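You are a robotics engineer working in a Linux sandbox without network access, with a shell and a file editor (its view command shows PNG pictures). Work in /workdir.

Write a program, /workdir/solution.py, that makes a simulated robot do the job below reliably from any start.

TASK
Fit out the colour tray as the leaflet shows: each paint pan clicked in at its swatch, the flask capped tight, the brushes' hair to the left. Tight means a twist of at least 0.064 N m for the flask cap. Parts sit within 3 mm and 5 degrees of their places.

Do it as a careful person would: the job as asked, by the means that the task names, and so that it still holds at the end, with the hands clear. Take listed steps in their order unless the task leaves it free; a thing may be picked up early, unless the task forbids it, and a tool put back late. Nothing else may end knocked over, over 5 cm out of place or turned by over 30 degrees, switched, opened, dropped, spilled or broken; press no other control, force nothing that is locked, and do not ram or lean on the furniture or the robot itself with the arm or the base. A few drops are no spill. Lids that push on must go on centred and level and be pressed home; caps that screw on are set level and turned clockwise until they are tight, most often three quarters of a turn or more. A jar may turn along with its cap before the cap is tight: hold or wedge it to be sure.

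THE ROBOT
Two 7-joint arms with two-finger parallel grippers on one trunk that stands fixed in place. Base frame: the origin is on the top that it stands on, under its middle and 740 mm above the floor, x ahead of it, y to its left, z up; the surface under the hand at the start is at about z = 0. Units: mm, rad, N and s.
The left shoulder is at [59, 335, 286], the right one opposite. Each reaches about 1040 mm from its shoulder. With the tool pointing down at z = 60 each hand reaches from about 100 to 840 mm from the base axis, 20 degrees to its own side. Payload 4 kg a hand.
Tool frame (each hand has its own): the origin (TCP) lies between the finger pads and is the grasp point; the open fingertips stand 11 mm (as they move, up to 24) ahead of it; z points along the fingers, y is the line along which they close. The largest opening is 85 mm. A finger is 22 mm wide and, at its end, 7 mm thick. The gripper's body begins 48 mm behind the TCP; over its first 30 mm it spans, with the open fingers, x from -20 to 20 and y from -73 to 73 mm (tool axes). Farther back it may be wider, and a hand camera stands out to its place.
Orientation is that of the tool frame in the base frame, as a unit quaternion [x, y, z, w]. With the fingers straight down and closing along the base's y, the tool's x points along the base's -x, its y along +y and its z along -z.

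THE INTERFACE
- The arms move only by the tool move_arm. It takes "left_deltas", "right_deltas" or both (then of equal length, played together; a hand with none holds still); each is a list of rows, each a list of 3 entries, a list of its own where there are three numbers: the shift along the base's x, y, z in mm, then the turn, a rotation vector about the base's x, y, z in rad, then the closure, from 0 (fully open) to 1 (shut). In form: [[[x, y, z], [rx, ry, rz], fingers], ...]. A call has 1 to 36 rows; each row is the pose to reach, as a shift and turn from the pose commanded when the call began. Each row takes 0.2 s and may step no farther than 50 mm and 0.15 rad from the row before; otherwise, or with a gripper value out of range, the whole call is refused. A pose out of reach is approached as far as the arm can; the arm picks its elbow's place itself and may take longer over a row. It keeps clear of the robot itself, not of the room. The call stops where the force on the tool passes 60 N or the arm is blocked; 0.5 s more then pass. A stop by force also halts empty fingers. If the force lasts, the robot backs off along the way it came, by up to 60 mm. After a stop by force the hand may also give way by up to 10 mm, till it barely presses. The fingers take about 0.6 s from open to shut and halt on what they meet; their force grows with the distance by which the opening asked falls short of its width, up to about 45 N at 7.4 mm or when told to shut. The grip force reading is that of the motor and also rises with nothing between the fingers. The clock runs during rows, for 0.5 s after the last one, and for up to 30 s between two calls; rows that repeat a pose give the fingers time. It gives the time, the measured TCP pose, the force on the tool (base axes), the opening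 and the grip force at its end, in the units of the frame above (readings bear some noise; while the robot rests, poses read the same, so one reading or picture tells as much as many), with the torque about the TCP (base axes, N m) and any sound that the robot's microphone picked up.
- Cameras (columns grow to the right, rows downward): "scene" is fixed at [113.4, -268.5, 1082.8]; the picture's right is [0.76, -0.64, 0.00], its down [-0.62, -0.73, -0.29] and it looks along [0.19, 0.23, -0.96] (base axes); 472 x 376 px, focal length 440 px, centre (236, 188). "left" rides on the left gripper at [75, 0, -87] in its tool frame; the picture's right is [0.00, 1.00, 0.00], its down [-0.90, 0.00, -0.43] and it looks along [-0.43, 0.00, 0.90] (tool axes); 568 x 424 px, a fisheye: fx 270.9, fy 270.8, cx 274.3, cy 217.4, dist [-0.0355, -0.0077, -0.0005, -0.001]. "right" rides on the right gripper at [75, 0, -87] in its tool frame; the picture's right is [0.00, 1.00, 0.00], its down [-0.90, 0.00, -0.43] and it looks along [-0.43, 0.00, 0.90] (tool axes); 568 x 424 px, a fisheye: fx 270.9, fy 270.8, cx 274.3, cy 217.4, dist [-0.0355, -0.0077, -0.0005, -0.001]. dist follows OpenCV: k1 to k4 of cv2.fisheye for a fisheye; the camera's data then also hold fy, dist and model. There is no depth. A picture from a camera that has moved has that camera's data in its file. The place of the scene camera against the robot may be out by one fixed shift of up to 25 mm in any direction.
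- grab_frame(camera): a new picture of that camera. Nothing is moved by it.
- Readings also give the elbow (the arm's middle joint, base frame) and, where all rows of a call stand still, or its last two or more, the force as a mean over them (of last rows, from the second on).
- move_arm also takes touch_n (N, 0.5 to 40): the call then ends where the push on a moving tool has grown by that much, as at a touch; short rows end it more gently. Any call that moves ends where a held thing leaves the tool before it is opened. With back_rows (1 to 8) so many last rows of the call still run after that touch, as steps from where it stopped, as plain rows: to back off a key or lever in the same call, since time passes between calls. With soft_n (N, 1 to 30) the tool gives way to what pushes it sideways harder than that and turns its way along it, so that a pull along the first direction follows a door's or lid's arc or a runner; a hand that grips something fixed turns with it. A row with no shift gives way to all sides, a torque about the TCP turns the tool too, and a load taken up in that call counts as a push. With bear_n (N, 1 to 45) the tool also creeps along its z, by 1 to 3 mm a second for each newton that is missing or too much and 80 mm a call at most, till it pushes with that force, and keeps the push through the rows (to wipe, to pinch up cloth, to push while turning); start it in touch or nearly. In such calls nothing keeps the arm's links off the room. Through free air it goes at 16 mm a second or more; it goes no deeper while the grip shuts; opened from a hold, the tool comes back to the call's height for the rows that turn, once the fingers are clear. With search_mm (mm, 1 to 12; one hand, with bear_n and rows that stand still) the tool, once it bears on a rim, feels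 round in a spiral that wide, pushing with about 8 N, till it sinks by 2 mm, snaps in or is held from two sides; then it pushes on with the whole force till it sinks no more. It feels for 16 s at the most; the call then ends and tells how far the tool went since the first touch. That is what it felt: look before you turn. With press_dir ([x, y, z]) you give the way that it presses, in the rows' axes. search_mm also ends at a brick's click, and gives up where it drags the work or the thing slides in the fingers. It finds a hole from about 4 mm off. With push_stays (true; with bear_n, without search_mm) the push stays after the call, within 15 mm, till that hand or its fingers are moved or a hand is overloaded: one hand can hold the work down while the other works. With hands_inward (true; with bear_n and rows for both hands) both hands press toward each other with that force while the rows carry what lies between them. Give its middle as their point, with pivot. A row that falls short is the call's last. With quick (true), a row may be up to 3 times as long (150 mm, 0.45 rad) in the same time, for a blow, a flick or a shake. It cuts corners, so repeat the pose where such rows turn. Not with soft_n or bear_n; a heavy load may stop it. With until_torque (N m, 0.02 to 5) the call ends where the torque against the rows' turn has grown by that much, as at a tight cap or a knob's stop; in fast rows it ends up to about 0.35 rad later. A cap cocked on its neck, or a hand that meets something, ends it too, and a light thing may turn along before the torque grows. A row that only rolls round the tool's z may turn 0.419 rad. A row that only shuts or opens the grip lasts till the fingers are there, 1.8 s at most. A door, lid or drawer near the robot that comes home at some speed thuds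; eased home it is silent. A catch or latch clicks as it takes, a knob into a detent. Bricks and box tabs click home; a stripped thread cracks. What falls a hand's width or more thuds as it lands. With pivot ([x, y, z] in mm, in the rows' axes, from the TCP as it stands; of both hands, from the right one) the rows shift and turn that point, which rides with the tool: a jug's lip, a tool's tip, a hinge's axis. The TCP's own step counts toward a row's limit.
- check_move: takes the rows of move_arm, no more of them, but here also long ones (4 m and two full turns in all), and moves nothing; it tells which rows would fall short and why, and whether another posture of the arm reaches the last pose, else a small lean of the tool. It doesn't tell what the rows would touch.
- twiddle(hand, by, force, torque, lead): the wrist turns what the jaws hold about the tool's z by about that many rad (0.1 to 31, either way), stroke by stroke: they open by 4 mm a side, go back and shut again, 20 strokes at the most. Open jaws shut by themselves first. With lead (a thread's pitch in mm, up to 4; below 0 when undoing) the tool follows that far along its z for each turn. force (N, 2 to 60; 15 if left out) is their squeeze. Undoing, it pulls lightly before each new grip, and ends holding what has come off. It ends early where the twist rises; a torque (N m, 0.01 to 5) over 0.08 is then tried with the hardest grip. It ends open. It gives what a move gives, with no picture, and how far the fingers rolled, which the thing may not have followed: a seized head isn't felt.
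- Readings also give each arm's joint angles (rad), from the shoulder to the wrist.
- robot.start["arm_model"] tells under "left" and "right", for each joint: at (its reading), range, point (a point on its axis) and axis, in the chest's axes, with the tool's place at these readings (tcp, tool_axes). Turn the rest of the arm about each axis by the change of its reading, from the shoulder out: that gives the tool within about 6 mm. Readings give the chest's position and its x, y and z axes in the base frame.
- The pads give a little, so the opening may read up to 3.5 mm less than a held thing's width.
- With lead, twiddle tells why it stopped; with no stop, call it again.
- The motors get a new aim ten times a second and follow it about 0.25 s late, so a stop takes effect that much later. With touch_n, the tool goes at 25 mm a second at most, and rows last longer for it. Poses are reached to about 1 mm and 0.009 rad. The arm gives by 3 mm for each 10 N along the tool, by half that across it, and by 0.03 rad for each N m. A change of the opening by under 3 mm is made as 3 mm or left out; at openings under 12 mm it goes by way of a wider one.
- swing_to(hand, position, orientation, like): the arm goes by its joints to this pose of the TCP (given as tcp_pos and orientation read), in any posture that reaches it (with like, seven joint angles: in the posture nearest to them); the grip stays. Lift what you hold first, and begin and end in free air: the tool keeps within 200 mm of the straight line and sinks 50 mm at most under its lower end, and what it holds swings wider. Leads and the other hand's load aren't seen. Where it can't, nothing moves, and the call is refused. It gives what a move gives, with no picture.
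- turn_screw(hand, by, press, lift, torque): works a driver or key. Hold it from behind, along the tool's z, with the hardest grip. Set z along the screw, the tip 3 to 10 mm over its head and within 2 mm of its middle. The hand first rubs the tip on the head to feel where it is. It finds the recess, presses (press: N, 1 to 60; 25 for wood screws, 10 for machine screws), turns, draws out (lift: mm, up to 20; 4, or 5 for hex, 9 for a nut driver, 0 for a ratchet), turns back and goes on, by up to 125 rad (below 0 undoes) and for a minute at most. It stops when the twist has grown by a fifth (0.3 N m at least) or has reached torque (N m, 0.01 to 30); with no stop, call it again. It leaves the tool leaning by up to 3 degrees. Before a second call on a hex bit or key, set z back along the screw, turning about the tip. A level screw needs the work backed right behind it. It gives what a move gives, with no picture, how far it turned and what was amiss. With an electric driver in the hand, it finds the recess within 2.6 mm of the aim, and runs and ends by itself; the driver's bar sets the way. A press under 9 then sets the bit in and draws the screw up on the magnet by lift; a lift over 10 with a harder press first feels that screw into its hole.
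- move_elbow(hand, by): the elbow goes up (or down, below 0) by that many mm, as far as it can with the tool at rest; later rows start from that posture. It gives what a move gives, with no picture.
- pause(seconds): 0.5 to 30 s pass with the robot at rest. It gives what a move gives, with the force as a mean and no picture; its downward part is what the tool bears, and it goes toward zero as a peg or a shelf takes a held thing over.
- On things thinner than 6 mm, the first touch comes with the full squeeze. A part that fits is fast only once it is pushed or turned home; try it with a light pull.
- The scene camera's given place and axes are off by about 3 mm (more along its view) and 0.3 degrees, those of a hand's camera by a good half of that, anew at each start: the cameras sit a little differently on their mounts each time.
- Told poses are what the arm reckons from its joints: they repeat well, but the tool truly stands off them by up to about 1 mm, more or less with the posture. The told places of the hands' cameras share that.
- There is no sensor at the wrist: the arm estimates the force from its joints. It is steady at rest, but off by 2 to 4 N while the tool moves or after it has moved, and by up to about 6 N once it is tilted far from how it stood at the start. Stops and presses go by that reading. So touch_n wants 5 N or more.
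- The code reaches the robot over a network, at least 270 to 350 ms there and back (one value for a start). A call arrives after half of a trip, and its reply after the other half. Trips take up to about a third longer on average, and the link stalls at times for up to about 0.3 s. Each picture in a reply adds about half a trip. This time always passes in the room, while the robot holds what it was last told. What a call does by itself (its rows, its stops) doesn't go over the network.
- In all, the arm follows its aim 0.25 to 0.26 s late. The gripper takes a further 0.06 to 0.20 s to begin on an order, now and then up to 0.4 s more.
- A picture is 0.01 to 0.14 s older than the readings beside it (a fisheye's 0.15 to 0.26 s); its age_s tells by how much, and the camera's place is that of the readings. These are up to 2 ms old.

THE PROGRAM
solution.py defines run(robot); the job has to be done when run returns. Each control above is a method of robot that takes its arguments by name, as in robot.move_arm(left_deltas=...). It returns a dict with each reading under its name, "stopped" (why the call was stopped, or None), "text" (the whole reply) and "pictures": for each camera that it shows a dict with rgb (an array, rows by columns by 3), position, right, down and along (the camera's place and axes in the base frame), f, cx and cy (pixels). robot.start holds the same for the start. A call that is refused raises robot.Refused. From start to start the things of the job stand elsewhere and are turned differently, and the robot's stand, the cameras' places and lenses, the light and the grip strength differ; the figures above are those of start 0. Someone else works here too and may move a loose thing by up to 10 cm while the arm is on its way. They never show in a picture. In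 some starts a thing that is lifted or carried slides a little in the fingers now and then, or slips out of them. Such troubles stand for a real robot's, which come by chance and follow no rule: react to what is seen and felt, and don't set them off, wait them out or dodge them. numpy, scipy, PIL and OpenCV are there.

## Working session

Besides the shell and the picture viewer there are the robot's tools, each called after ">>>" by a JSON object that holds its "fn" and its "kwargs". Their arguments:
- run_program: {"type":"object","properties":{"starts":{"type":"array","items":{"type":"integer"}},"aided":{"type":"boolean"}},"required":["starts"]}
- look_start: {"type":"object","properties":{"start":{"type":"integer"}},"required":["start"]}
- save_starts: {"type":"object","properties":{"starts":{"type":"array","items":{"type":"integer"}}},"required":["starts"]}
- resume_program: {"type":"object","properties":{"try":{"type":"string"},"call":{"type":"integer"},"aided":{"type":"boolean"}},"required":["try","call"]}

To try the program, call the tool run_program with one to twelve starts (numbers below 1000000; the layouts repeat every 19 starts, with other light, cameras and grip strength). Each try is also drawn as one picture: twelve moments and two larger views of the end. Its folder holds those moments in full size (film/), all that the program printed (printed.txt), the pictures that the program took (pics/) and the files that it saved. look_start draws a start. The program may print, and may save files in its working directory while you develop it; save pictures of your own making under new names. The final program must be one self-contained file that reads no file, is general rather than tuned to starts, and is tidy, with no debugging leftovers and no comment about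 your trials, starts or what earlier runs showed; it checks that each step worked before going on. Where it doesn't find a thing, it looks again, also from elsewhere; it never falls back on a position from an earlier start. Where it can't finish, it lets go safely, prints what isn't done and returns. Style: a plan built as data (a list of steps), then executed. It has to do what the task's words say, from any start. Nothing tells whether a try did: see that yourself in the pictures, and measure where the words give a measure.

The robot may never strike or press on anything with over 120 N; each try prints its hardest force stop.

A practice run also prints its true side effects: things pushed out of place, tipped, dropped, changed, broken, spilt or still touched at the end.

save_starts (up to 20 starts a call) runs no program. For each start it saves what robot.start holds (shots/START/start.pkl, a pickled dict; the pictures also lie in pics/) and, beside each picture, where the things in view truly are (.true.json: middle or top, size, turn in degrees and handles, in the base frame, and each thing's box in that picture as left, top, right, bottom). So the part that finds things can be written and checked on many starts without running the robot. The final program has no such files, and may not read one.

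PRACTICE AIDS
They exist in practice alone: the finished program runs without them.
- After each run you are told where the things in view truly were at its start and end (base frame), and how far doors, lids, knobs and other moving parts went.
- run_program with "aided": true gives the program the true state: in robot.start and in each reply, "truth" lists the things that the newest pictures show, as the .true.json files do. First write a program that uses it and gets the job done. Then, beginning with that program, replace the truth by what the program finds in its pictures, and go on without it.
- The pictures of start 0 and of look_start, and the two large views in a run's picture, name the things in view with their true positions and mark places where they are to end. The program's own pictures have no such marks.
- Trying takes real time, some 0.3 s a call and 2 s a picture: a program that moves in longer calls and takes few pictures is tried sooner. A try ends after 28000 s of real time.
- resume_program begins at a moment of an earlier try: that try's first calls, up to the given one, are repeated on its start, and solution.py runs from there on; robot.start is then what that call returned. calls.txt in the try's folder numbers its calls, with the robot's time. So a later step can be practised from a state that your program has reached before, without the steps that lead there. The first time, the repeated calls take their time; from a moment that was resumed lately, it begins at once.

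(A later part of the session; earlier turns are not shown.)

View /workdir/v/a.png

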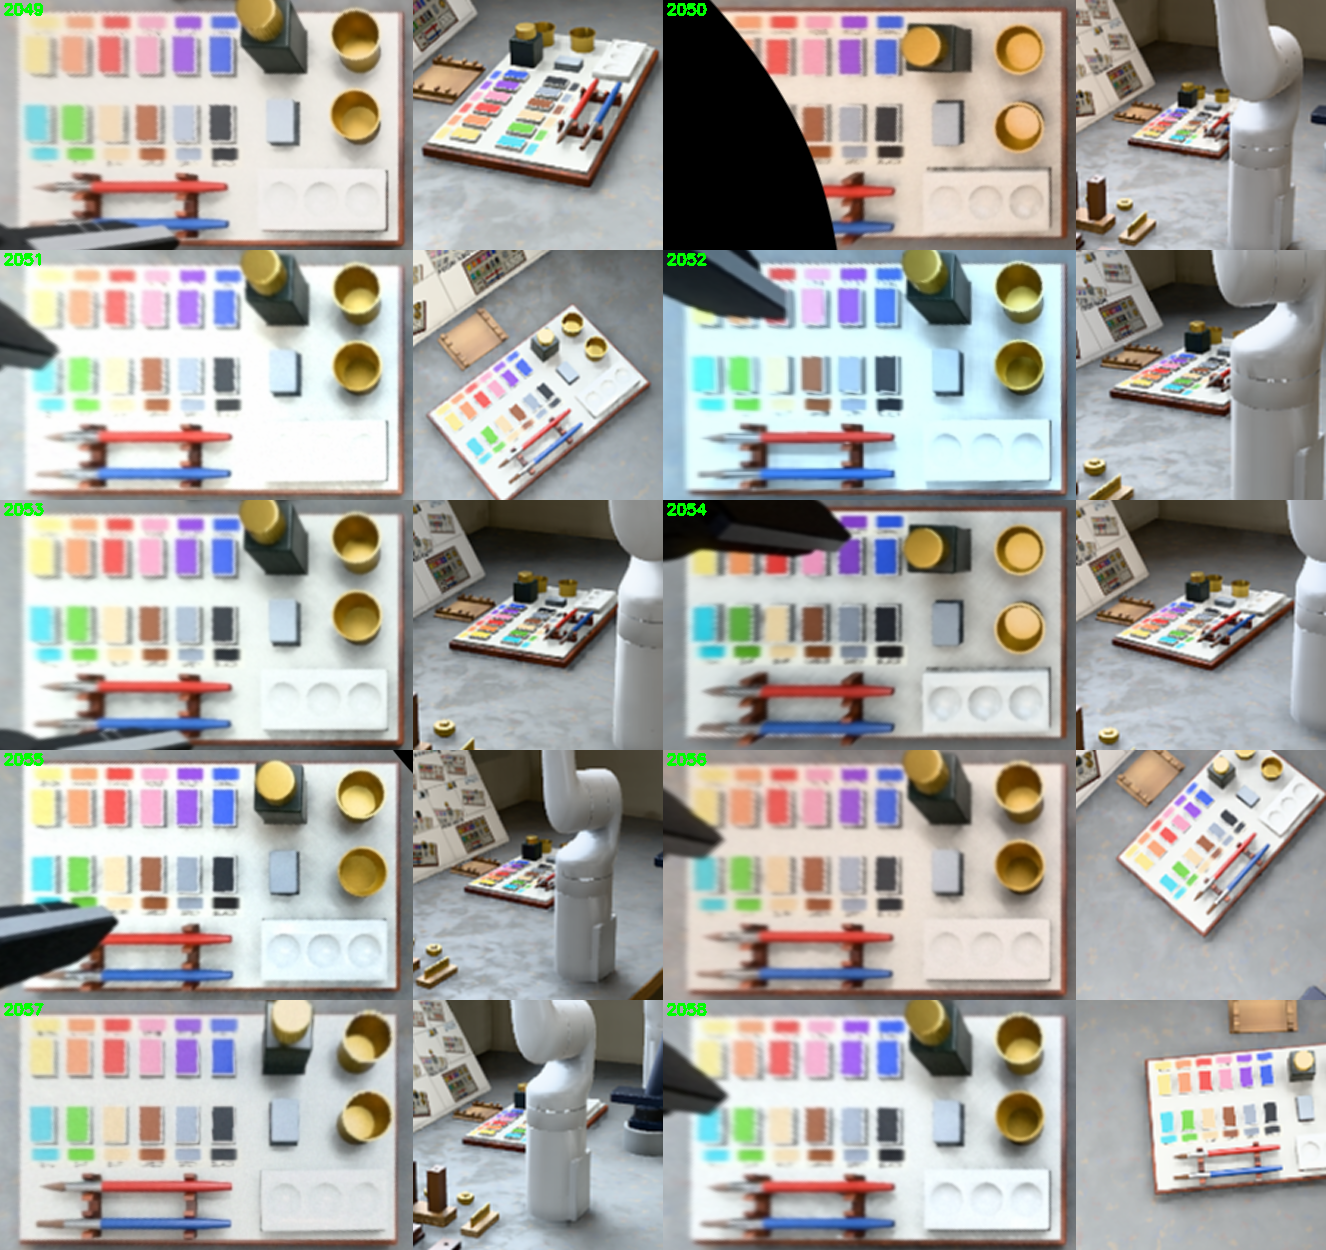

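```bash
cd /workdir && awk '/== buff/,/== umber/' runs/037_start2049/log.txt | grep -v "check\|vias" | awk '/#19[0-9]|#20[0-9]/,/#209/' | cut -c1-260 | head -24; echo; awk '/== flask cpu/,/== flask cap/' runs/037_start2049/log.txt | grep -v "check\|vias\|things" | cut -c1-250
```

```text
#191 338.0 l 4  [367.8 191.7 179.7] [33.1 -4.5] w 85.1 F [-0.9  1.4 -1.4] Mz -0.23   q [ -3  16 -37 118  18  48 101]
#192 340.1 l move_elbow0 {'hand': 'left', 'by': 150} [367.7 192.2 179.9] [33.1 -4.4] w 85.1 F [-1.1  0.1 -1.8] Mz -0.12  ['left hand out of reach, approached as far as the arm can: row 1'] q [ 19  12  -8 119   8  46 112]
#193 341.5 l 3  [381.4 128.5 190.1] [ 18.6 -11.9] w 85.1 F [-0.4  2.6 -1.7] Mz -0.19   q [ 29  14 -12 115  18  45 107]
#194 pic left 
#196 343.8 l 2  [434.2 110.1 169.1] [18.4  4.2] w 85.1 F [-1.2  1.8  0.8] Mz 0.15   q [ 17  28 -16  97   4  57 127]
#197 345.0 l move_elbow0 {'hand': 'left', 'by': 150} [434.1 110.3 169.6] [18.4  4.1] w 85.1 F [-1.3  1.6  0.6] Mz 0.09  ['left hand out of reach, approached as far as the arm can: row 1'] q [ 16  28 -16  97   4  57 127]
#198 346.2 l 2  [462.3 118.7 158.7] [18.4 11.8] w 85.1 F [-2.4 -0.3  0.3] Mz -0.11   q [ 11  35 -17  88   1  65 134]
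#199 pic left 
   tray True share 0.97 seen 0.47 dz 0.1
   things umber p 360,358 q93/13; grey pa 152,303 q87/9; black p 307,218 q101/16; eraser 257,-205 q106/4; mixing  437,-327 q97/3; back cu 171,34 q109/7; front c 184,102 q110/8; flask 347,-233 q82/5; flask c 211,-327 q115/4; red bru 523,20 q89/5; blue br 479,20
   fallen 5 views at [352.8 157.5  44.4] ('[372.4 122.7  19. ] 21.2', (19, 30), 11, '0.62', 'tilt 0')
   take [372.4 122.7  19. ] 21.2 (25, 36) q0.86R 4 left w 36 lean -8 staged
#201 356.5 l 2  [399.1 107.9 127.6] [20.3 -1.2] w 49.3 F [-1.1 -0.1  0.8] Mz -0.17   q [ 24  26 -13 109  10  43 116]
#202 358.2 l 4  [369.1 122.5  70. ] [21.1 -8.1] w 49.3 F [-1.4  0.5  0.8] Mz -0.16   q [ 39  28   0 123  16  24 104]
#203 360.0 l 2 {'touch_n': 12} [370.2 120.6  46.4] [21.3 -8.2] w 49.6 F [-1.4  0.9  3.7] Mz -0.07   q [ 41  32   2 123  17  20 102]
#204 361.9 l 1  [368.  126.9  47.9] [21.4 -8. ] w 30.5 F [-2.7  9.4  9.4] Mz -0.27   q [ 41  32   2 123  17  22 103]
#206 365.6 l 10  [379.6 232.4  45.9] [30.  -8.4] w 30.5 F [0.1 0.5 1.2] Mz -0.01   q [ 25  29   3 133  19  11 109]
!! buff pan: the left hand did not arrive
#207 366.7 l 1  [379.7 232.3  61.1] [30.1 -8.4] w 30.5 F [-0.9  0.8 -1.6] Mz -0.27   q [ 23  26   2 132  18  15 110]
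#209 369.4 l 4  [378.  239.2  48.6] [30.1 -7.7] w 30.5 F [-0.3  1.2  0.3] Mz -0.19   q [ 23  28   2 132  19  14 110]

== flask cpu 53
   take [ 347.9 -233.1    0. ] 74.2 (34, 34) q0.83 5 right w 34 lean 0 direct
#328 586.0 r 9  [ 347.6 -232.8   92.3] [-105.4   -0.4] w 45.9 F [-1.2  0.3 -1.9] Mz -0.03   q [ 30  21  14 130 -10  29  66]
#329 pic right 
   sight ('[ 348.2 -232.9    0. ] 73.5', 'share 0.96', array([ -7.,  24., -43.]))
#330 589.5 r 2 {'touch_n': 12} [ 347.8 -232.6   41.2] [-106.8    0.2] w 45.9 F [-2.1  0.  -0.5] Mz -0.07   q [ 25  29   8 133 -15  17  70]
#331 591.3 r 1  [ 348.2 -232.6   41.4] [-106.8    0.2] w 33.9 F [-0.1 -0.8  0. ] Mz -0.13   q [ 25  29   8 132 -15  17  70]
#333 595.4 r 14  [405.8 -34.2  88.6] [-89.7   0.2] w 33.9 F [-1.5  0.5 -1.5] Mz -0.12   q [ 47  35  10 102  -9  42  58]
#334 pic right 
   tray True share 0.89 seen 0.54 dz 0.5
   held [-0.3  0.  41.4] -> [-0.3  0.  41.4] part at [405.8 -34.3  47.2] -89.7 tray [345.   27.3   0. ] -89.5
#335 598.4 r 2 {'touch_n': 7} [405.  -33.7  57.8] [-89.7   0.2] w 33.9 F [-1.2 -0.4  1.2] Mz -0.05 stopped in row 2 (right hand): touch  q [ 46  38   9 103  -9  38  58]
#336 615.9 r 3 {'bear_n': 10, 'search_mm': 3.5} [405.1 -34.7  57.8] [-89.5  -0. ] w 33.9 F [-5.8  7.8  4.8] Mz -0.25  ['the right tool went since the first touch: [0.0, -0.8, -0.1]'] q [ 46  38   8 104  -7  36  56]
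   seat False above 2.4
!! flask: it could not be seated
#337 616.9 r 1  [408.  -41.4  68.9] [-89.7  -0.8] w 33.9 F [-0.2 -0.2 -2.7] Mz -0.18   q [ 46  36   9 104  -6  38  55]
#339 622.0 r 14  [ 400.1 -259.7   61.8] [-119.7    0. ] w 33.9 F [-1.6  1.3 -1.4] Mz -0.07   q [ 21  29  13 124 -14  27  63]
#340 623.9 r 1 {'touch_n': 6} [ 400.2 -259.6   44. ] [-119.7   -0.1] w 33.9 F [-1.3  0.   0.9] Mz -0.09 stopped in row 1 (right hand): touch  q [ 19  32  11 124 -15  24  64]
#341 625.3 r 2  [ 400.5 -259.8   79. ] [-119.7    0.1] w 45.1 F [-1.  -0.1 -2.5] Mz -0.23   q [ 21  27  14 123 -12  30  61]
   take [ 400. -260.    0.] -120.0 (34, 34) q1.04 2 right w 34 lean 0 direct
#343 628.2 r 6  [ 399.8 -259.6   92.1] [-120.1   -0.3] w 47.9 F [-0.4  0.5 -0.8] Mz -0.12   q [ 22  25  14 122 -11  33  59]
#344 pic right 
   sight ('[ 401.1 -260.4    0. ] -119.5', 'share 0.94', array([ -4.,  29., -43.]))
#345 631.6 r 2 {'touch_n': 12} [ 401.1 -261.4   40.7] [-119.7   -0.2] w 47.9 F [-0.9 -0.2  0.1] Mz -0.06   q [ 19  32  10 125 -14  23  63]
#346 633.5 r 1  [ 401.  -261.3   41.2] [-119.7    0.2] w 33.9 F [-0.9 -0.3  1.7] Mz 0.02   q [ 19  32  10 125 -14  22  63]
#348 637.4 r 15  [405.2 -34.4  91.6] [-89.5  -0.3] w 26.3 F [-1.2  1.1 -0.4] Mz 0.02 stopped in row 14 (right hand): the held thing left the tool  q [ 45  35   7 101  -6  43  55]
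!! flask: it slipped out of the fingers
#349 638.5 r 1  [404.9 -34.3 109.9] [-89.7  -0.1] w 26.3 F [ 0.2 -0.1 -0.9] Mz -0.01   q [ 45  33   7 101  -5  46  55]
#351 640.6 r 4  [ 404.8 -143.4  168.1] [-89.4   3.7] w 84.8 F [-0.5  1.6  0.1] Mz -0.13   q [ 29  20   5 110  -7  48  70]
#352 pic right 
#354 643.0 r 3  [ 462.2 -104.1  185.1] [-89.4  -8. ] w 84.8 F [ 0.4  0.6 -1.2] Mz -0.17   q [41 30 11 90  1 63 58]
#355 pic right 
#357 645.6 r 4  [ 348.7 -104.5  184.9] [-89.4  -8.7] w 84.8 F [-1.   1.  -1.4] Mz -0.13   q [ 49  20   8 107   4  58  46]
#358 pic right 
#360 647.6 r 1  [ 363.7 -133.4  174.7] [-89.4  -0.4] w 84.8 F [-0.8  1.5 -0.9] Mz -0.06   q [ 37  17   5 113  -1  50  59]
#361 649.4 r 4  [ 348.  -179.9  155.7] [-89.6  16.2] w 84.8 F [-1.8  0.7 -0.5] Mz -0.23   q [  7  13  -5 127 -24  38  96]
#362 pic right 
#364 652.0 r 4  [ 462.1 -178.8  154.9] [-89.5  16.5] w 84.8 F [-1.   0.9 -1.3] Mz -0.22   q [  6  25  -3 107 -20  46  95]
#365 pic right 
   tray True share 0.86 seen 0.46 dz -0.4
   take [407.4 -37.2  15. ] -89.6 (34, 34) q1.06 5 right w 34 lean 0 direct
#367 658.0 r 9  [413.3 -87.5 122. ] [-23.8   4.9] w 46.8 F [-2.  -0.2 -1.2] Mz -0.13   q [ 22  31 -13 102   3  48 119]
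#368 659.2 r move_elbow0 {'hand': 'right', 'by': 150} [413.2 -87.9 122.2] [-24.    4.7] w 46.8 F [-2.  -0.3 -1.2] Mz -0.14  ['right hand out of reach, approached as far as the arm can: row 1'] q [ 22  31 -13 102   3  48 119]
#369 660.8 r 4  [407.9 -37.  108. ] [ 0.3 -0.3] w 46.8 F [ 0.  -0.2 -1.4] Mz -0.1   q [ 28  34 -17 100  13  46 127]
#370 pic right 
   sight ('[406.9 -37.4  15. ] -89.7', 'share 0.60', array([-6., -3., 10.]))
#371 664.3 r 2 {'touch_n': 12} [406.7 -37.8  55.9] [0.2 0.3] w 46.8 F [-0.8  1.  -0.6] Mz 0.0   q [ 30  39 -14 103  14  38 127]
#372 666.3 r 1  [406.6 -37.6  56. ] [0.2 0.3] w 33.9 F [-1.2  0.3 -1.2] Mz -0.08   q [ 30  39 -14 103  14  38 127]
#374 668.7 r 6  [406.5 -38.   87.8] [ 0.2 -0.3] w 33.9 F [-0.8  0.  -2.3] Mz -0.08   q [ 29  36 -15 102  14  42 127]
#375 pic right 
   tray True share 0.86 seen 0.70 dz 0.3
   held [-0.3  0.  41. ] -> [-0.3  0.  41. ] part at [407.  -38.2  46.8] -89.8 tray [346.2  25.2   0. ] -89.8
#376 671.4 r 2 {'touch_n': 7} [406.3 -36.9  66.6] [0.2 0.2] w 33.9 F [-0.1 -0.7  1. ] Mz -0.12 stopped in row 2 (right hand): touch  q [ 29  38 -15 103  14  40 126]
   seat False above 11.6
!! flask: it could not be seated
#377 672.4 r 1  [406.9 -36.2  82.1] [0.2 0.2] w 33.9 F [-0.6 -0.1 -1.4] Mz -0.3   q [ 28  37 -16 102  14  42 127]
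#379 677.3 r 14  [ 459.3 -260.6   60.2] [-30.1  -0.1] w 33.9 F [-1.4 -0.2 -1.1] Mz -0.18   q [  3  34  -9 113  10  32 130]
#380 678.8 r 1 {'touch_n': 6} [ 459.8 -260.3   52.6] [-30.1  -0. ] w 33.9 F [-1.1  0.7  1.1] Mz 0.05 stopped in row 1 (right hand): touch  q [  3  35  -9 113  10  31 130]
#381 680.2 r 1 {'touch_n': 12} [ 459.8 -260.3   52.3] [-30.1  -0.3] w 33.9 F [0.7 0.7 0.5] Mz -0.11 stopped in row 1 (right hand): touch  q [  3  35  -9 113  10  31 129]
#382 681.6 r 2  [ 459.2 -260.4   88.1] [-30.1  -0.3] w 45.1 F [-1.1  0.4  0.2] Mz -0.3   q [  1  31 -11 111  10  37 130]
   take [ 460. -260.    0.] -120.0 (34, 34) q0.93 2 right w 34 lean 0 direct
#384 688.0 r 24  [ 460.4 -259.7  109.4] [-209.8    0.5] w 47.9 F [ 0.1  1.1 -0.3] Mz -0.17   q [ 36  31  37 112 -26  44 -13]
#385 689.5 r 3  [ 459.4 -260.    92.5] [-210.3   -0.2] w 47.9 F [-0.5  0.5 -0.5] Mz -0.05   q [ 34  33  35 112 -28  42 -12]
#386 pic right 
   sight ('[ 459.1 -261.     0. ] -119.8', 'share 0.96', array([ -4.,   6., -27.]))
#387 692.9 r 2 {'touch_n': 12} [ 459.5 -260.9   40.7] [-209.7   -0.3] w 47.9 F [-0.9 -0.2 -1.8] Mz 0.0   q [ 31  39  31 114 -34  35  -6]
#388 694.7 r 1  [ 459.6 -260.8   41.2] [-209.7   -0.3] w 33.9 F [-1.1  0.  -1.7] Mz 0.0   q [ 31  39  31 114 -34  35  -6]
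#390 700.2 r 21  [406.  -36.   88.3] [-90.    0.3] w 33.9 F [-0.8  1.3 -1.6] Mz -0.03   q [ 42  35   3 102  -3  42  53]
#391 pic right 
   tray True share 0.86 seen 0.55 dz 0.2
   held [-0.3  0.  41.2] -> [-0.3  0.  41.2] part at [405.8 -36.1  47.1] -90.0 tray [346.6  23.7   0. ] -89.8
#392 703.1 r 2 {'touch_n': 7} [407.5 -38.5  60.1] [-89.5  -0.1] w 33.9 F [-1.4 -0.4 -1.3] Mz -0.15 stopped in row 2 (right hand): touch  q [ 42  37   3 103  -2  37  53]
#393 707.9 r 3 {'bear_n': 10, 'search_mm': 3.5} [405.5 -37.1  55.2] [-90.2   0.2] w 33.9 F [-1.   0.3 -0.3] Mz -0.1 stopped in row 3 (right hand): it sank and bears again, or is held from two sides ['the right tool went since the first touch: [-2.1, 
#394 709.4 r 2  [405.9 -36.9  90.9] [-90.3   0.2] w 45.1 F [-1.8  0.1 -0.5] Mz -0.31   q [ 42  34   2 103  -2  41  51]
   seat True above 0.0
== flask cap cpu 60
```

```bash
cd /workdir && cat dev/t61.py; ls -d runs/*start22 shots/22 2>/dev/null; ls shots | wc -l; timeout 200 python dev/t61.py | tail -20; cat dev/pics.py
```

```text
exec(open('dev/lib.py').read())
out=[]
for d in sorted(glob.glob('shots/*'))+sorted(glob.glob('runs/0[23]*')):
    n=int(re.findall(r'\d+',d)[-1])
    for side in ('left','right'):
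        p=f'{d}/pics/000_{side}.png'
        if not os.path.exists(p) or any(o[1:3]==(n,side) for o in out): continue
        im=cv2.imread(p).astype(float); a=im[10:240,110:450].reshape(-1,3); dull=np.ptp(a,axis=1)<.3*a.max(1)
        f=im[380:420,230:320].mean()
        out.append((int(np.median(a[dull].mean(1))),n,side,round(float((a.min(1)>250).mean()),2),int(f)))
print(len(out)); out.sort(); print(out[:6]); print(out[-14:]); print(sorted(out,key=lambda o:-o[3])[:8]); print(sorted(out,key=lambda o:-o[4])[:8])
runs/021_start22
79
252
[(69, 1057, 'right', 0.0, 11), (78, 1022, 'right', 0.0, 8), (80, 1025, 'right', 0.02, 7), (82, 1049, 'right', 0.0, 6), (84, 4, 'right', 0.0, 7), (84, 1036, 'right', 0.0, 5)]
[(179, 1004, 'left', 0.11, 16), (181, 1040, 'left', 0.11, 18), (182, 1023, 'left', 0.07, 17), (183, 1056, 'left', 0.11, 16), (184, 18, 'left', 0.08, 15), (184, 1018, 'left', 0.0, 16), (184, 1059, 'left', 0.04, 42), (185, 1030, 'left', 0.12, 12), (186, 2051, 'left', 0.06, 19), (187, 1029, 'left', 0.07, 33), (191, 1001, 'left', 0.08, 17), (201, 1033, 'left', 0.08, 15), (204, 11, 'left', 0.1, 18), (245, 22, 'left', 0.36, 21)]
[(245, 22, 'left', 0.36, 21), (136, 1010, 'right', 0.21, 5), (160, 1005, 'right', 0.17, 12), (152, 1001, 'right', 0.16, 17), (150, 2047, 'right', 0.15, 11), (145, 1023, 'right', 0.14, 15), (133, 2030, 'right', 0.13, 8), (135, 1016, 'right', 0.13, 12)]
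[(132, 1007, 'right', 0.1, 47), (184, 1059, 'left', 0.04, 42), (187, 1029, 'left', 0.07, 33), (155, 1047, 'right', 0.08, 31), (126, 2020, 'right', 0.0, 28), (130, 1026, 'left', 0.0, 27), (108, 6, 'right', 0.0, 26), (126, 1046, 'right', 0.0, 26)]
# dev/pics.py RUN n n n ...: montage of the pictures taken at these logged call numbers
import sys,glob,re,os,cv2,numpy as np
d='/workdir/runs/'+sys.argv[1]; ps=[p for p in sorted(glob.glob(d+'/pics/*.png'),key=lambda p:int(os.path.basename(p).split('_')[0])) if not os.path.basename(p).startswith('000')]
ns=[int(m[1]) for m in re.finditer(r'^#(\d+) pic',open(d+'/log.txt').read(),re.M)]
ims=[]
for a in sys.argv[2:]:
    k=int(np.argmin(np.abs(np.array(ns)-int(a)))); im=cv2.imread(ps[k]); cv2.putText(im,str(ns[k]),(5,20),0,.7,(0,255,255),2); ims.append(im)
c=3 if len(ims)>4 or len(ims)==3 else min(2,len(ims))
while len(ims)%c: ims.append(ims[0]*0)
cv2.imwrite('/workdir/v/a.png',np.vstack([np.hstack(ims[k:k+c]) for k in range(0,len(ims),c)]))
```

```bash
cd /workdir && grep -n "pic \|==\|!!" runs/021_start22/log.txt | cut -c1-100 | head -40; python dev/pics.py 021_start22 8 20 30 36 42 60
```

```text
4:#6 pic right [('colour t', [345.0, -6.0, 17.0], -88.0, 0)]
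6:#9 pic right [('colour t', [345.0, -6.0, 17.0], -88.0, 0)]
8:#12 pic right [('colour t', [345.0, -6.0, 17.0], -88.0, 0)]
11:#15 pic right [('colour t', [345.0, -6.0, 17.0], -88.0, 0)]
14:#18 pic right [('colour t', [345.0, -6.0, 17.0], -88.0, 0)]
18:#23 pic left [('colour t', [345.0, -6.0, 17.0], -88.0, 0)]
20:#26 pic left [('colour t', [345.0, -6.0, 17.0], -88.0, 0)]
22:#29 pic left [('colour t', [345.0, -6.0, 17.0], -88.0, 0)]
26:#33 pic left [('colour t', [345.0, -6.0, 17.0], -88.0, 0)]
29:#36 pic left [('colour t', [345.0, -6.0, 17.0], -88.0, 0)]
32:#39 pic left [('colour t', [345.0, -6.0, 17.0], -88.0, 0)]
35:#42 pic left [('colour t', [345.0, -6.0, 17.0], -88.0, 0)]
38:#45 pic left [('colour t', [345.0, -6.0, 17.0], -88.0, 0)]
41:#48 pic left [('colour t', [345.0, -6.0, 17.0], -88.0, 0)]
44:#51 pic left [('colour t', [345.0, -6.0, 17.0], -88.0, 0)]
55:#59 pic left [('colour t', [345.0, -6.0, 17.0], -88.0, 0)]
57:#62 pic left [('colour t', [345.0, -6.0, 17.0], -88.0, 0)]
61:== yellow pan cpu 32
63:#65 pic left [('colour t', [345.0, -6.0, 17.0], -88.0, 0), ('yellow p', [295.0, 318.0, 6.0], -99.
68:#70 pic right [('colour t', [345.0, -6.0, 17.0], -88.0, 0), ('yellow p', [295.0, 318.0, 6.0], -99
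71:#73 pic right [('colour t', [345.0, -6.0, 17.0], -88.0, 0), ('yellow p', [295.0, 318.0, 6.0], -99
74:#76 pic right [('colour t', [345.0, -6.0, 17.0], -88.0, 0), ('yellow p', [295.0, 318.0, 6.0], -99
78:#79 pic right [('colour t', [345.0, -6.0, 17.0], -88.0, 0), ('yellow p', [295.0, 318.0, 6.0], -99
82:#82 pic right [('colour t', [345.0, -6.0, 17.0], -88.0, 0), ('yellow p', [295.0, 318.0, 6.0], -99
94:#90 pic right [('colour t', [345.0, -6.0, 17.0], -88.0, 0), ('yellow p', [295.0, 318.0, 6.0], -99
97:#93 pic right [('colour t', [345.0, -6.0, 17.0], -88.0, 0), ('yellow p', [295.0, 318.0, 6.0], -99
100:#96 pic right [('colour t', [345.0, -6.0, 17.0], -88.0, 0), ('yellow p', [295.0, 318.0, 6.0], -9
103:#99 pic right [('colour t', [345.0, -6.0, 17.0], -88.0, 0), ('yellow p', [295.0, 318.0, 6.0], -9
106:#102 pic right [('colour t', [345.0, -6.0, 17.0], -88.0, 0), ('yellow p', [295.0, 318.0, 6.0], -
109:#105 pic right [('colour t', [345.0, -6.0, 17.0], -88.0, 0), ('yellow p', [295.0, 318.0, 6.0], -
112:#108 pic right [('colour t', [345.0, -6.0, 17.0], -88.0, 0), ('yellow p', [295.0, 318.0, 6.0], -
115:== orange pan cpu 59
117:#112 pic right [('colour t', [345.0, -6.0, 17.0], -88.0, 0), ('orange p', [198.0, 339.0, 6.0], 5
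120:#115 pic right [('colour t', [345.0, -6.0, 17.0], -88.0, 0), ('orange p', [198.0, 339.0, 6.0], 5
123:#118 pic right [('colour t', [345.0, -6.0, 17.0], -88.0, 0), ('orange p', [198.0, 339.0, 6.0], 5
127:#121 pic right [('colour t', [345.0, -6.0, 17.0], -88.0, 0), ('orange p', [198.0, 339.0, 6.0], 5
131:#124 pic right [('colour t', [345.0, -6.0, 17.0], -88.0, 0), ('orange p', [198.0, 339.0, 6.0], 5
143:#132 pic right [('colour t', [345.0, -6.0, 17.0], -88.0, 0), ('orange p', [198.0, 339.0, 6.0], 5
146:#135 pic right [('colour t', [345.0, -6.0, 17.0], -88.0, 0), ('orange p', [198.0, 339.0, 6.0], 5
149:#138 pic right [('colour t', [345.0, -6.0, 17.0], -88.0, 0), ('orange p', [198.0, 339.0, 6.0], 5
```

View /workdir/v/a.png

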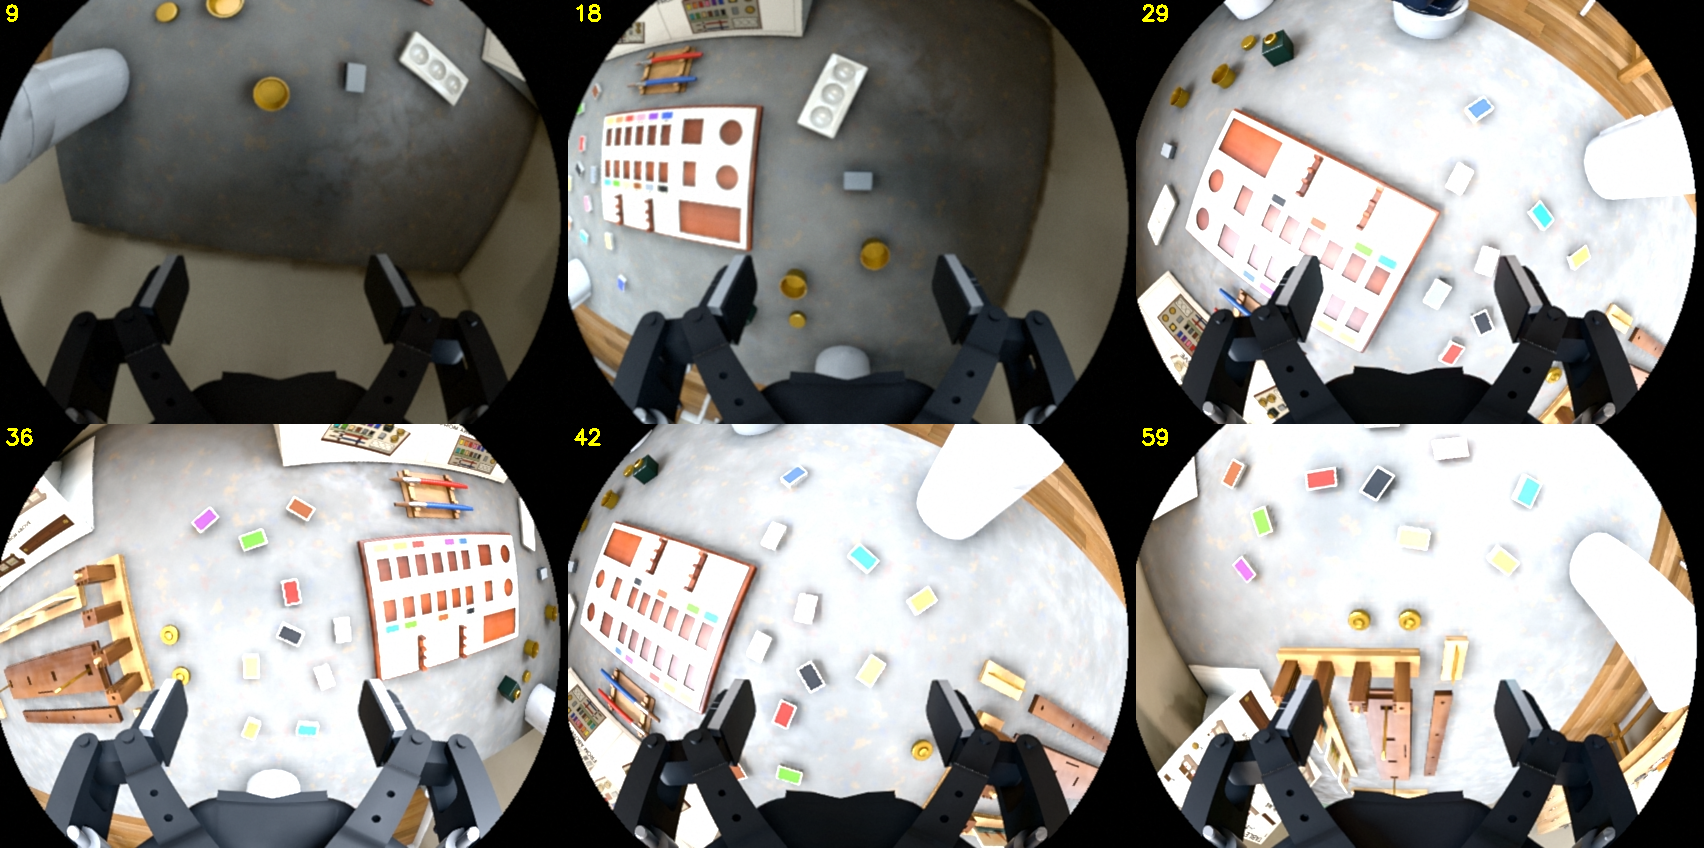

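>>> {"fn": "save_starts", "kwargs": {"starts": [3000,3001,3002,3003,3004,3005,3006,3007,3008,3009,3010,3011,3012,3013,3014,3015,3016,3017,3018,3019]}}

```text
shots/3000: start.pkl, pics/000_scene.true.json, pics/000_right.true.json, pics/000_left.true.json
shots/3001: start.pkl, pics/000_scene.true.json, pics/000_right.true.json, pics/000_left.true.json
shots/3002: start.pkl, pics/000_scene.true.json, pics/000_right.true.json, pics/000_left.true.json
shots/3003: start.pkl, pics/000_scene.true.json, pics/000_right.true.json, pics/000_left.true.json
shots/3004: start.pkl, pics/000_scene.true.json, pics/000_right.true.json, pics/000_left.true.json
shots/3005: start.pkl, pics/000_scene.true.json, pics/000_right.true.json, pics/000_left.true.json
shots/3006: start.pkl, pics/000_scene.true.json, pics/000_right.true.json, pics/000_left.true.json
shots/3007: start.pkl, pics/000_scene.true.json, pics/000_right.true.json, pics/000_left.true.json
shots/3008: start.pkl, pics/000_scene.true.json, pics/000_right.true.json, pics/000_left.true.json
shots/3009: start.pkl, pics/000_scene.true.json, pics/000_right.true.json, pics/000_left.true.json
shots/3010: start.pkl, pics/000_scene.true.json, pics/000_right.true.json, pics/000_left.true.json
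shots/3011: start.pkl, pics/000_scene.true.json, pics/000_right.true.json, pics/000_left.true.json
shots/3012: start.pkl, pics/000_scene.true.json, pics/000_right.true.json, pics/000_left.true.json
shots/3013: start.pkl, pics/000_scene.true.json, pics/000_right.true.json, pics/000_left.true.json
shots/3014: start.pkl, pics/000_scene.true.json, pics/000_right.true.json, pics/000_left.true.json
shots/3015: start.pkl, pics/000_scene.true.json, pics/000_right.true.json, pics/000_left.true.json
shots/3016: start.pkl, pics/000_scene.true.json, pics/000_right.true.json, pics/000_left.true.json
shots/3017: start.pkl, pics/000_scene.true.json, pics/000_right.true.json, pics/000_left.true.json
shots/3018: start.pkl, pics/000_scene.true.json, pics/000_right.true.json, pics/000_left.true.json
shots/3019: start.pkl, pics/000_scene.true.json, pics/000_right.true.json, pics/000_left.true.json
```

>>> {"fn": "save_starts", "kwargs": {"starts": [3020,3021,3022,3023,3024,3025,3026,3027,3028,3029,3030,3031,3032,3033,3034,3035,3036,3037,3038,3039]}}

```text
shots/3020: start.pkl, pics/000_scene.true.json, pics/000_right.true.json, pics/000_left.true.json
shots/3021: start.pkl, pics/000_scene.true.json, pics/000_right.true.json, pics/000_left.true.json
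shots/3022: start.pkl, pics/000_scene.true.json, pics/000_right.true.json, pics/000_left.true.json
shots/3023: start.pkl, pics/000_scene.true.json, pics/000_right.true.json, pics/000_left.true.json
shots/3024: start.pkl, pics/000_scene.true.json, pics/000_right.true.json, pics/000_left.true.json
shots/3025: start.pkl, pics/000_scene.true.json, pics/000_right.true.json, pics/000_left.true.json
shots/3026: start.pkl, pics/000_scene.true.json, pics/000_right.true.json, pics/000_left.true.json
shots/3027: start.pkl, pics/000_scene.true.json, pics/000_right.true.json, pics/000_left.true.json
shots/3028: start.pkl, pics/000_scene.true.json, pics/000_right.true.json, pics/000_left.true.json
shots/3029: start.pkl, pics/000_scene.true.json, pics/000_right.true.json, pics/000_left.true.json
shots/3030: start.pkl, pics/000_scene.true.json, pics/000_right.true.json, pics/000_left.true.json
shots/3031: start.pkl, pics/000_scene.true.json, pics/000_right.true.json, pics/000_left.true.json
shots/3032: start.pkl, pics/000_scene.true.json, pics/000_right.true.json, pics/000_left.true.json
shots/3033: start.pkl, pics/000_scene.true.json, pics/000_right.true.json, pics/000_left.true.json
shots/3034: start.pkl, pics/000_scene.true.json, pics/000_right.true.json, pics/000_left.true.json
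shots/3035: start.pkl, pics/000_scene.true.json, pics/000_right.true.json, pics/000_left.true.json
shots/3036: start.pkl, pics/000_scene.true.json, pics/000_right.true.json, pics/000_left.true.json
shots/3037: start.pkl, pics/000_scene.true.json, pics/000_right.true.json, pics/000_left.true.json
shots/3038: start.pkl, pics/000_scene.true.json, pics/000_right.true.json, pics/000_left.true.json
shots/3039: start.pkl, pics/000_scene.true.json, pics/000_right.true.json, pics/000_left.true.json
```

>>> {"fn": "save_starts", "kwargs": {"starts": [3040,3041,3042,3043,3044,3045,3046,3047,3048,3049,3050,3051,3052,3053,3054,3055,3056,3057,3058,3059]}}

```text
shots/3040: start.pkl, pics/000_scene.true.json, pics/000_right.true.json, pics/000_left.true.json
shots/3041: start.pkl, pics/000_scene.true.json, pics/000_right.true.json, pics/000_left.true.json
shots/3042: start.pkl, pics/000_scene.true.json, pics/000_right.true.json, pics/000_left.true.json
shots/3043: start.pkl, pics/000_scene.true.json, pics/000_right.true.json, pics/000_left.true.json
shots/3044: start.pkl, pics/000_scene.true.json, pics/000_right.true.json, pics/000_left.true.json
shots/3045: start.pkl, pics/000_scene.true.json, pics/000_right.true.json, pics/000_left.true.json
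shots/3046: start.pkl, pics/000_scene.true.json, pics/000_right.true.json, pics/000_left.true.json
shots/3047: start.pkl, pics/000_scene.true.json, pics/000_right.true.json, pics/000_left.true.json
shots/3048: start.pkl, pics/000_scene.true.json, pics/000_right.true.json, pics/000_left.true.json
shots/3049: start.pkl, pics/000_scene.true.json, pics/000_right.true.json, pics/000_left.true.json
shots/3050: start.pkl, pics/000_scene.true.json, pics/000_right.true.json, pics/000_left.true.json
shots/3051: start.pkl, pics/000_scene.true.json, pics/000_right.true.json, pics/000_left.true.json
shots/3052: start.pkl, pics/000_scene.true.json, pics/000_right.true.json, pics/000_left.true.json
shots/3053: start.pkl, pics/000_scene.true.json, pics/000_right.true.json, pics/000_left.true.json
shots/3054: start.pkl, pics/000_scene.true.json, pics/000_right.true.json, pics/000_left.true.json
shots/3055: start.pkl, pics/000_scene.true.json, pics/000_right.true.json, pics/000_left.true.json
shots/3056: start.pkl, pics/000_scene.true.json, pics/000_right.true.json, pics/000_left.true.json
shots/3057: start.pkl, pics/000_scene.true.json, pics/000_right.true.json, pics/000_left.true.json
shots/3058: start.pkl, pics/000_scene.true.json, pics/000_right.true.json, pics/000_left.true.json
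shots/3059: start.pkl, pics/000_scene.true.json, pics/000_right.true.json, pics/000_left.true.json
```

>>> {"fn": "save_starts", "kwargs": {"starts": [3060,3061,3062,3063,3064,3065,3066,3067,3068,3069,3070,3071,3072,3073,3074,3075,3076,3077,3078,3079]}}

```text
shots/3060: start.pkl, pics/000_scene.true.json, pics/000_right.true.json, pics/000_left.true.json
shots/3061: start.pkl, pics/000_scene.true.json, pics/000_right.true.json, pics/000_left.true.json
shots/3062: start.pkl, pics/000_scene.true.json, pics/000_right.true.json, pics/000_left.true.json
shots/3063: start.pkl, pics/000_scene.true.json, pics/000_right.true.json, pics/000_left.true.json
shots/3064: start.pkl, pics/000_scene.true.json, pics/000_right.true.json, pics/000_left.true.json
shots/3065: start.pkl, pics/000_scene.true.json, pics/000_right.true.json, pics/000_left.true.json
shots/3066: start.pkl, pics/000_scene.true.json, pics/000_right.true.json, pics/000_left.true.json
shots/3067: start.pkl, pics/000_scene.true.json, pics/000_right.true.json, pics/000_left.true.json
shots/3068: start.pkl, pics/000_scene.true.json, pics/000_right.true.json, pics/000_left.true.json
shots/3069: start.pkl, pics/000_scene.true.json, pics/000_right.true.json, pics/000_left.true.json
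shots/3070: start.pkl, pics/000_scene.true.json, pics/000_right.true.json, pics/000_left.true.json
shots/3071: start.pkl, pics/000_scene.true.json, pics/000_right.true.json, pics/000_left.true.json
shots/3072: start.pkl, pics/000_scene.true.json, pics/000_right.true.json, pics/000_left.true.json
shots/3073: start.pkl, pics/000_scene.true.json, pics/000_right.true.json, pics/000_left.true.json
shots/3074: start.pkl, pics/000_scene.true.json, pics/000_right.true.json, pics/000_left.true.json
shots/3075: start.pkl, pics/000_scene.true.json, pics/000_right.true.json, pics/000_left.true.json
shots/3076: start.pkl, pics/000_scene.true.json, pics/000_right.true.json, pics/000_left.true.json
shots/3077: start.pkl, pics/000_scene.true.json, pics/000_right.true.json, pics/000_left.true.json
shots/3078: start.pkl, pics/000_scene.true.json, pics/000_right.true.json, pics/000_left.true.json
shots/3079: start.pkl, pics/000_scene.true.json, pics/000_right.true.json, pics/000_left.true.json
```

>>> {"fn": "save_starts", "kwargs": {"starts": [3080,3081,3082,3083,3084,3085,3086,3087,3088,3089,3090,3091,3092,3093,3094,3095,3096,3097,3098,3099]}}

```text
shots/3080: start.pkl, pics/000_scene.true.json, pics/000_right.true.json, pics/000_left.true.json
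shots/3081: start.pkl, pics/000_scene.true.json, pics/000_right.true.json, pics/000_left.true.json
shots/3082: start.pkl, pics/000_scene.true.json, pics/000_right.true.json, pics/000_left.true.json
shots/3083: start.pkl, pics/000_scene.true.json, pics/000_right.true.json, pics/000_left.true.json
shots/3084: start.pkl, pics/000_scene.true.json, pics/000_right.true.json, pics/000_left.true.json
shots/3085: start.pkl, pics/000_scene.true.json, pics/000_right.true.json, pics/000_left.true.json
shots/3086: start.pkl, pics/000_scene.true.json, pics/000_right.true.json, pics/000_left.true.json
shots/3087: start.pkl, pics/000_scene.true.json, pics/000_right.true.json, pics/000_left.true.json
shots/3088: start.pkl, pics/000_scene.true.json, pics/000_right.true.json, pics/000_left.true.json
shots/3089: start.pkl, pics/000_scene.true.json, pics/000_right.true.json, pics/000_left.true.json
shots/3090: start.pkl, pics/000_scene.true.json, pics/000_right.true.json, pics/000_left.true.json
shots/3091: start.pkl, pics/000_scene.true.json, pics/000_right.true.json, pics/000_left.true.json
shots/3092: start.pkl, pics/000_scene.true.json, pics/000_right.true.json, pics/000_left.true.json
shots/3093: start.pkl, pics/000_scene.true.json, pics/000_right.true.json, pics/000_left.true.json
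shots/3094: start.pkl, pics/000_scene.true.json, pics/000_right.true.json, pics/000_left.true.json
shots/3095: start.pkl, pics/000_scene.true.json, pics/000_right.true.json, pics/000_left.true.json
shots/3096: start.pkl, pics/000_scene.true.json, pics/000_right.true.json, pics/000_left.true.json
shots/3097: start.pkl, pics/000_scene.true.json, pics/000_right.true.json, pics/000_left.true.json
shots/3098: start.pkl, pics/000_scene.true.json, pics/000_right.true.json, pics/000_left.true.json
shots/3099: start.pkl, pics/000_scene.true.json, pics/000_right.true.json, pics/000_left.true.json
```

```bash
cd /workdir && timeout 200 python dev/t61.py | head -3
```

```text
452
[(69, 1057, 'right', 0.0, 11), (77, 3006, 'right', 0.02, 5), (78, 1022, 'right', 0.0, 8), (79, 3069, 'right', 0.0, 8), (80, 1025, 'right', 0.02, 7), (82, 1049, 'right', 0.0, 6)]
[(184, 1018, 'left', 0.0, 16), (184, 1059, 'left', 0.04, 42), (184, 3009, 'left', 0.01, 22), (185, 1030, 'left', 0.12, 12), (186, 2051, 'left', 0.06, 19), (187, 1029, 'left', 0.07, 33), (187, 3070, 'left', 0.11, 19), (188, 3095, 'left', 0.08, 20), (191, 1001, 'left', 0.08, 17), (193, 3027, 'left', 0.08, 13), (201, 1033, 'left', 0.08, 15), (204, 11, 'left', 0.1, 18), (212, 3013, 'left', 0.13, 22), (245, 22, 'left', 0.36, 21)]
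```

```bash
cd /workdir && cat dev/build.sh; awk 'length>120 {print FILENAME":"FNR": "length": "$0}' src/*.py; python -m pyflakes --version; python -m pycodestyle --version; sed -n 340,360p src/g_job.py
```

```text
#!/bin/sh
# dev/build.sh [extra files]: solution.py with logging;  dev/build.sh final: without
cd /workdir
if [ "$1" = final ]; then cat src/*.py > solution.py; else cat src/*.py dev/wrap.py "$@" > solution.py; fi
python -c "import ast;ast.parse(open('solution.py').read())"
src/b_model.py:133: 132: CUP_SIDE = tipped(CUP, (28, 36), 35, edges=barrel([(x, 16 + max(0, x - 7) / 2.7, 17.3 + x / 11) for x in np.linspace(-14, 14, 13)]))
src/f_bench.py:13: 122:         beyond = np.column_stack([across, np.abs(points[:, 2] - self.height / 2)]) - np.append(self.size, self.height) / 2
src/f_bench.py:155: 121:             to_clutter, to_tall = (self.chart.read(grid, points) for grid in (self.chart.to_clutter, self.chart.to_tall))
src/f_bench.py:228: 123:         self.chart = Chart(views, self.tray_blocks() + blocks_of(one for one in self.things().values() if one.support > 1))
src/g_job.py:124: 123:         if sighting.kind is PAN and sighting.close and np.linalg.norm(PALETTE - sighting.tint, axis=1).min() < miss - 0.08:
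src/g_job.py:134: 121:     return [*(Step(f'{paint} pan', PAN, well, FLOOR, click_in, PAINTS[paint]) for paint, well in zip(paints, PAN_WELLS)),
src/g_job.py:440: 121:         while route and height < (needed := max(level, tallest(blocks, route, radius) + 12) + 15 * bool(self.hold.over)):
src/g_job.py:523: 125:                 onward = min((way[0] for way in self.ways_to_take(step, goal, blocks, homes, final, 3 * DETOUR)), default=99)
            else:
                raise Mishap('it was not found')
            self.bench.take_in(self.look_from(*self.lookouts.pop(0)))

    def ways_home(self, arm, step, blocks):
        """The final holds that the arm can take at the step's well, each with its cost."""
        home, ways = self.bench.home(step), []
        for hold in filter(lambda hold: hold.final, holds(step.kind)):
            tool = home * hold.tool
            cost = self.bench.awkwardness(arm, tool, hold.width + 11, blocks)
            if cost < math.inf:
                ways.append((cost + 0.02 * apart(tool.at([75, 0, 0]), self.bench.tray.place), hold))
        return ways

    def ranked(self, ways, arm, step, hold, start):
        """Those of the ways home that suit a part which is held like this and comes from that pose, best first."""
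        roll, home = arm.polar(start)[3], self.bench.home(step)
        return sorted(((cost + 0.3 * abs(arm.polar(home * way.tool)[3] - roll), way) for cost, way in ways
                       if hold.final and (step.kind is not BRUSH or way is hold)), key=lambda row: row[0])
    def ways_to_take(self, step, pose, blocks, homes, candidates, detour):
python3.13: No module named pyflakes
python3.13: No module named pycodestyle
```

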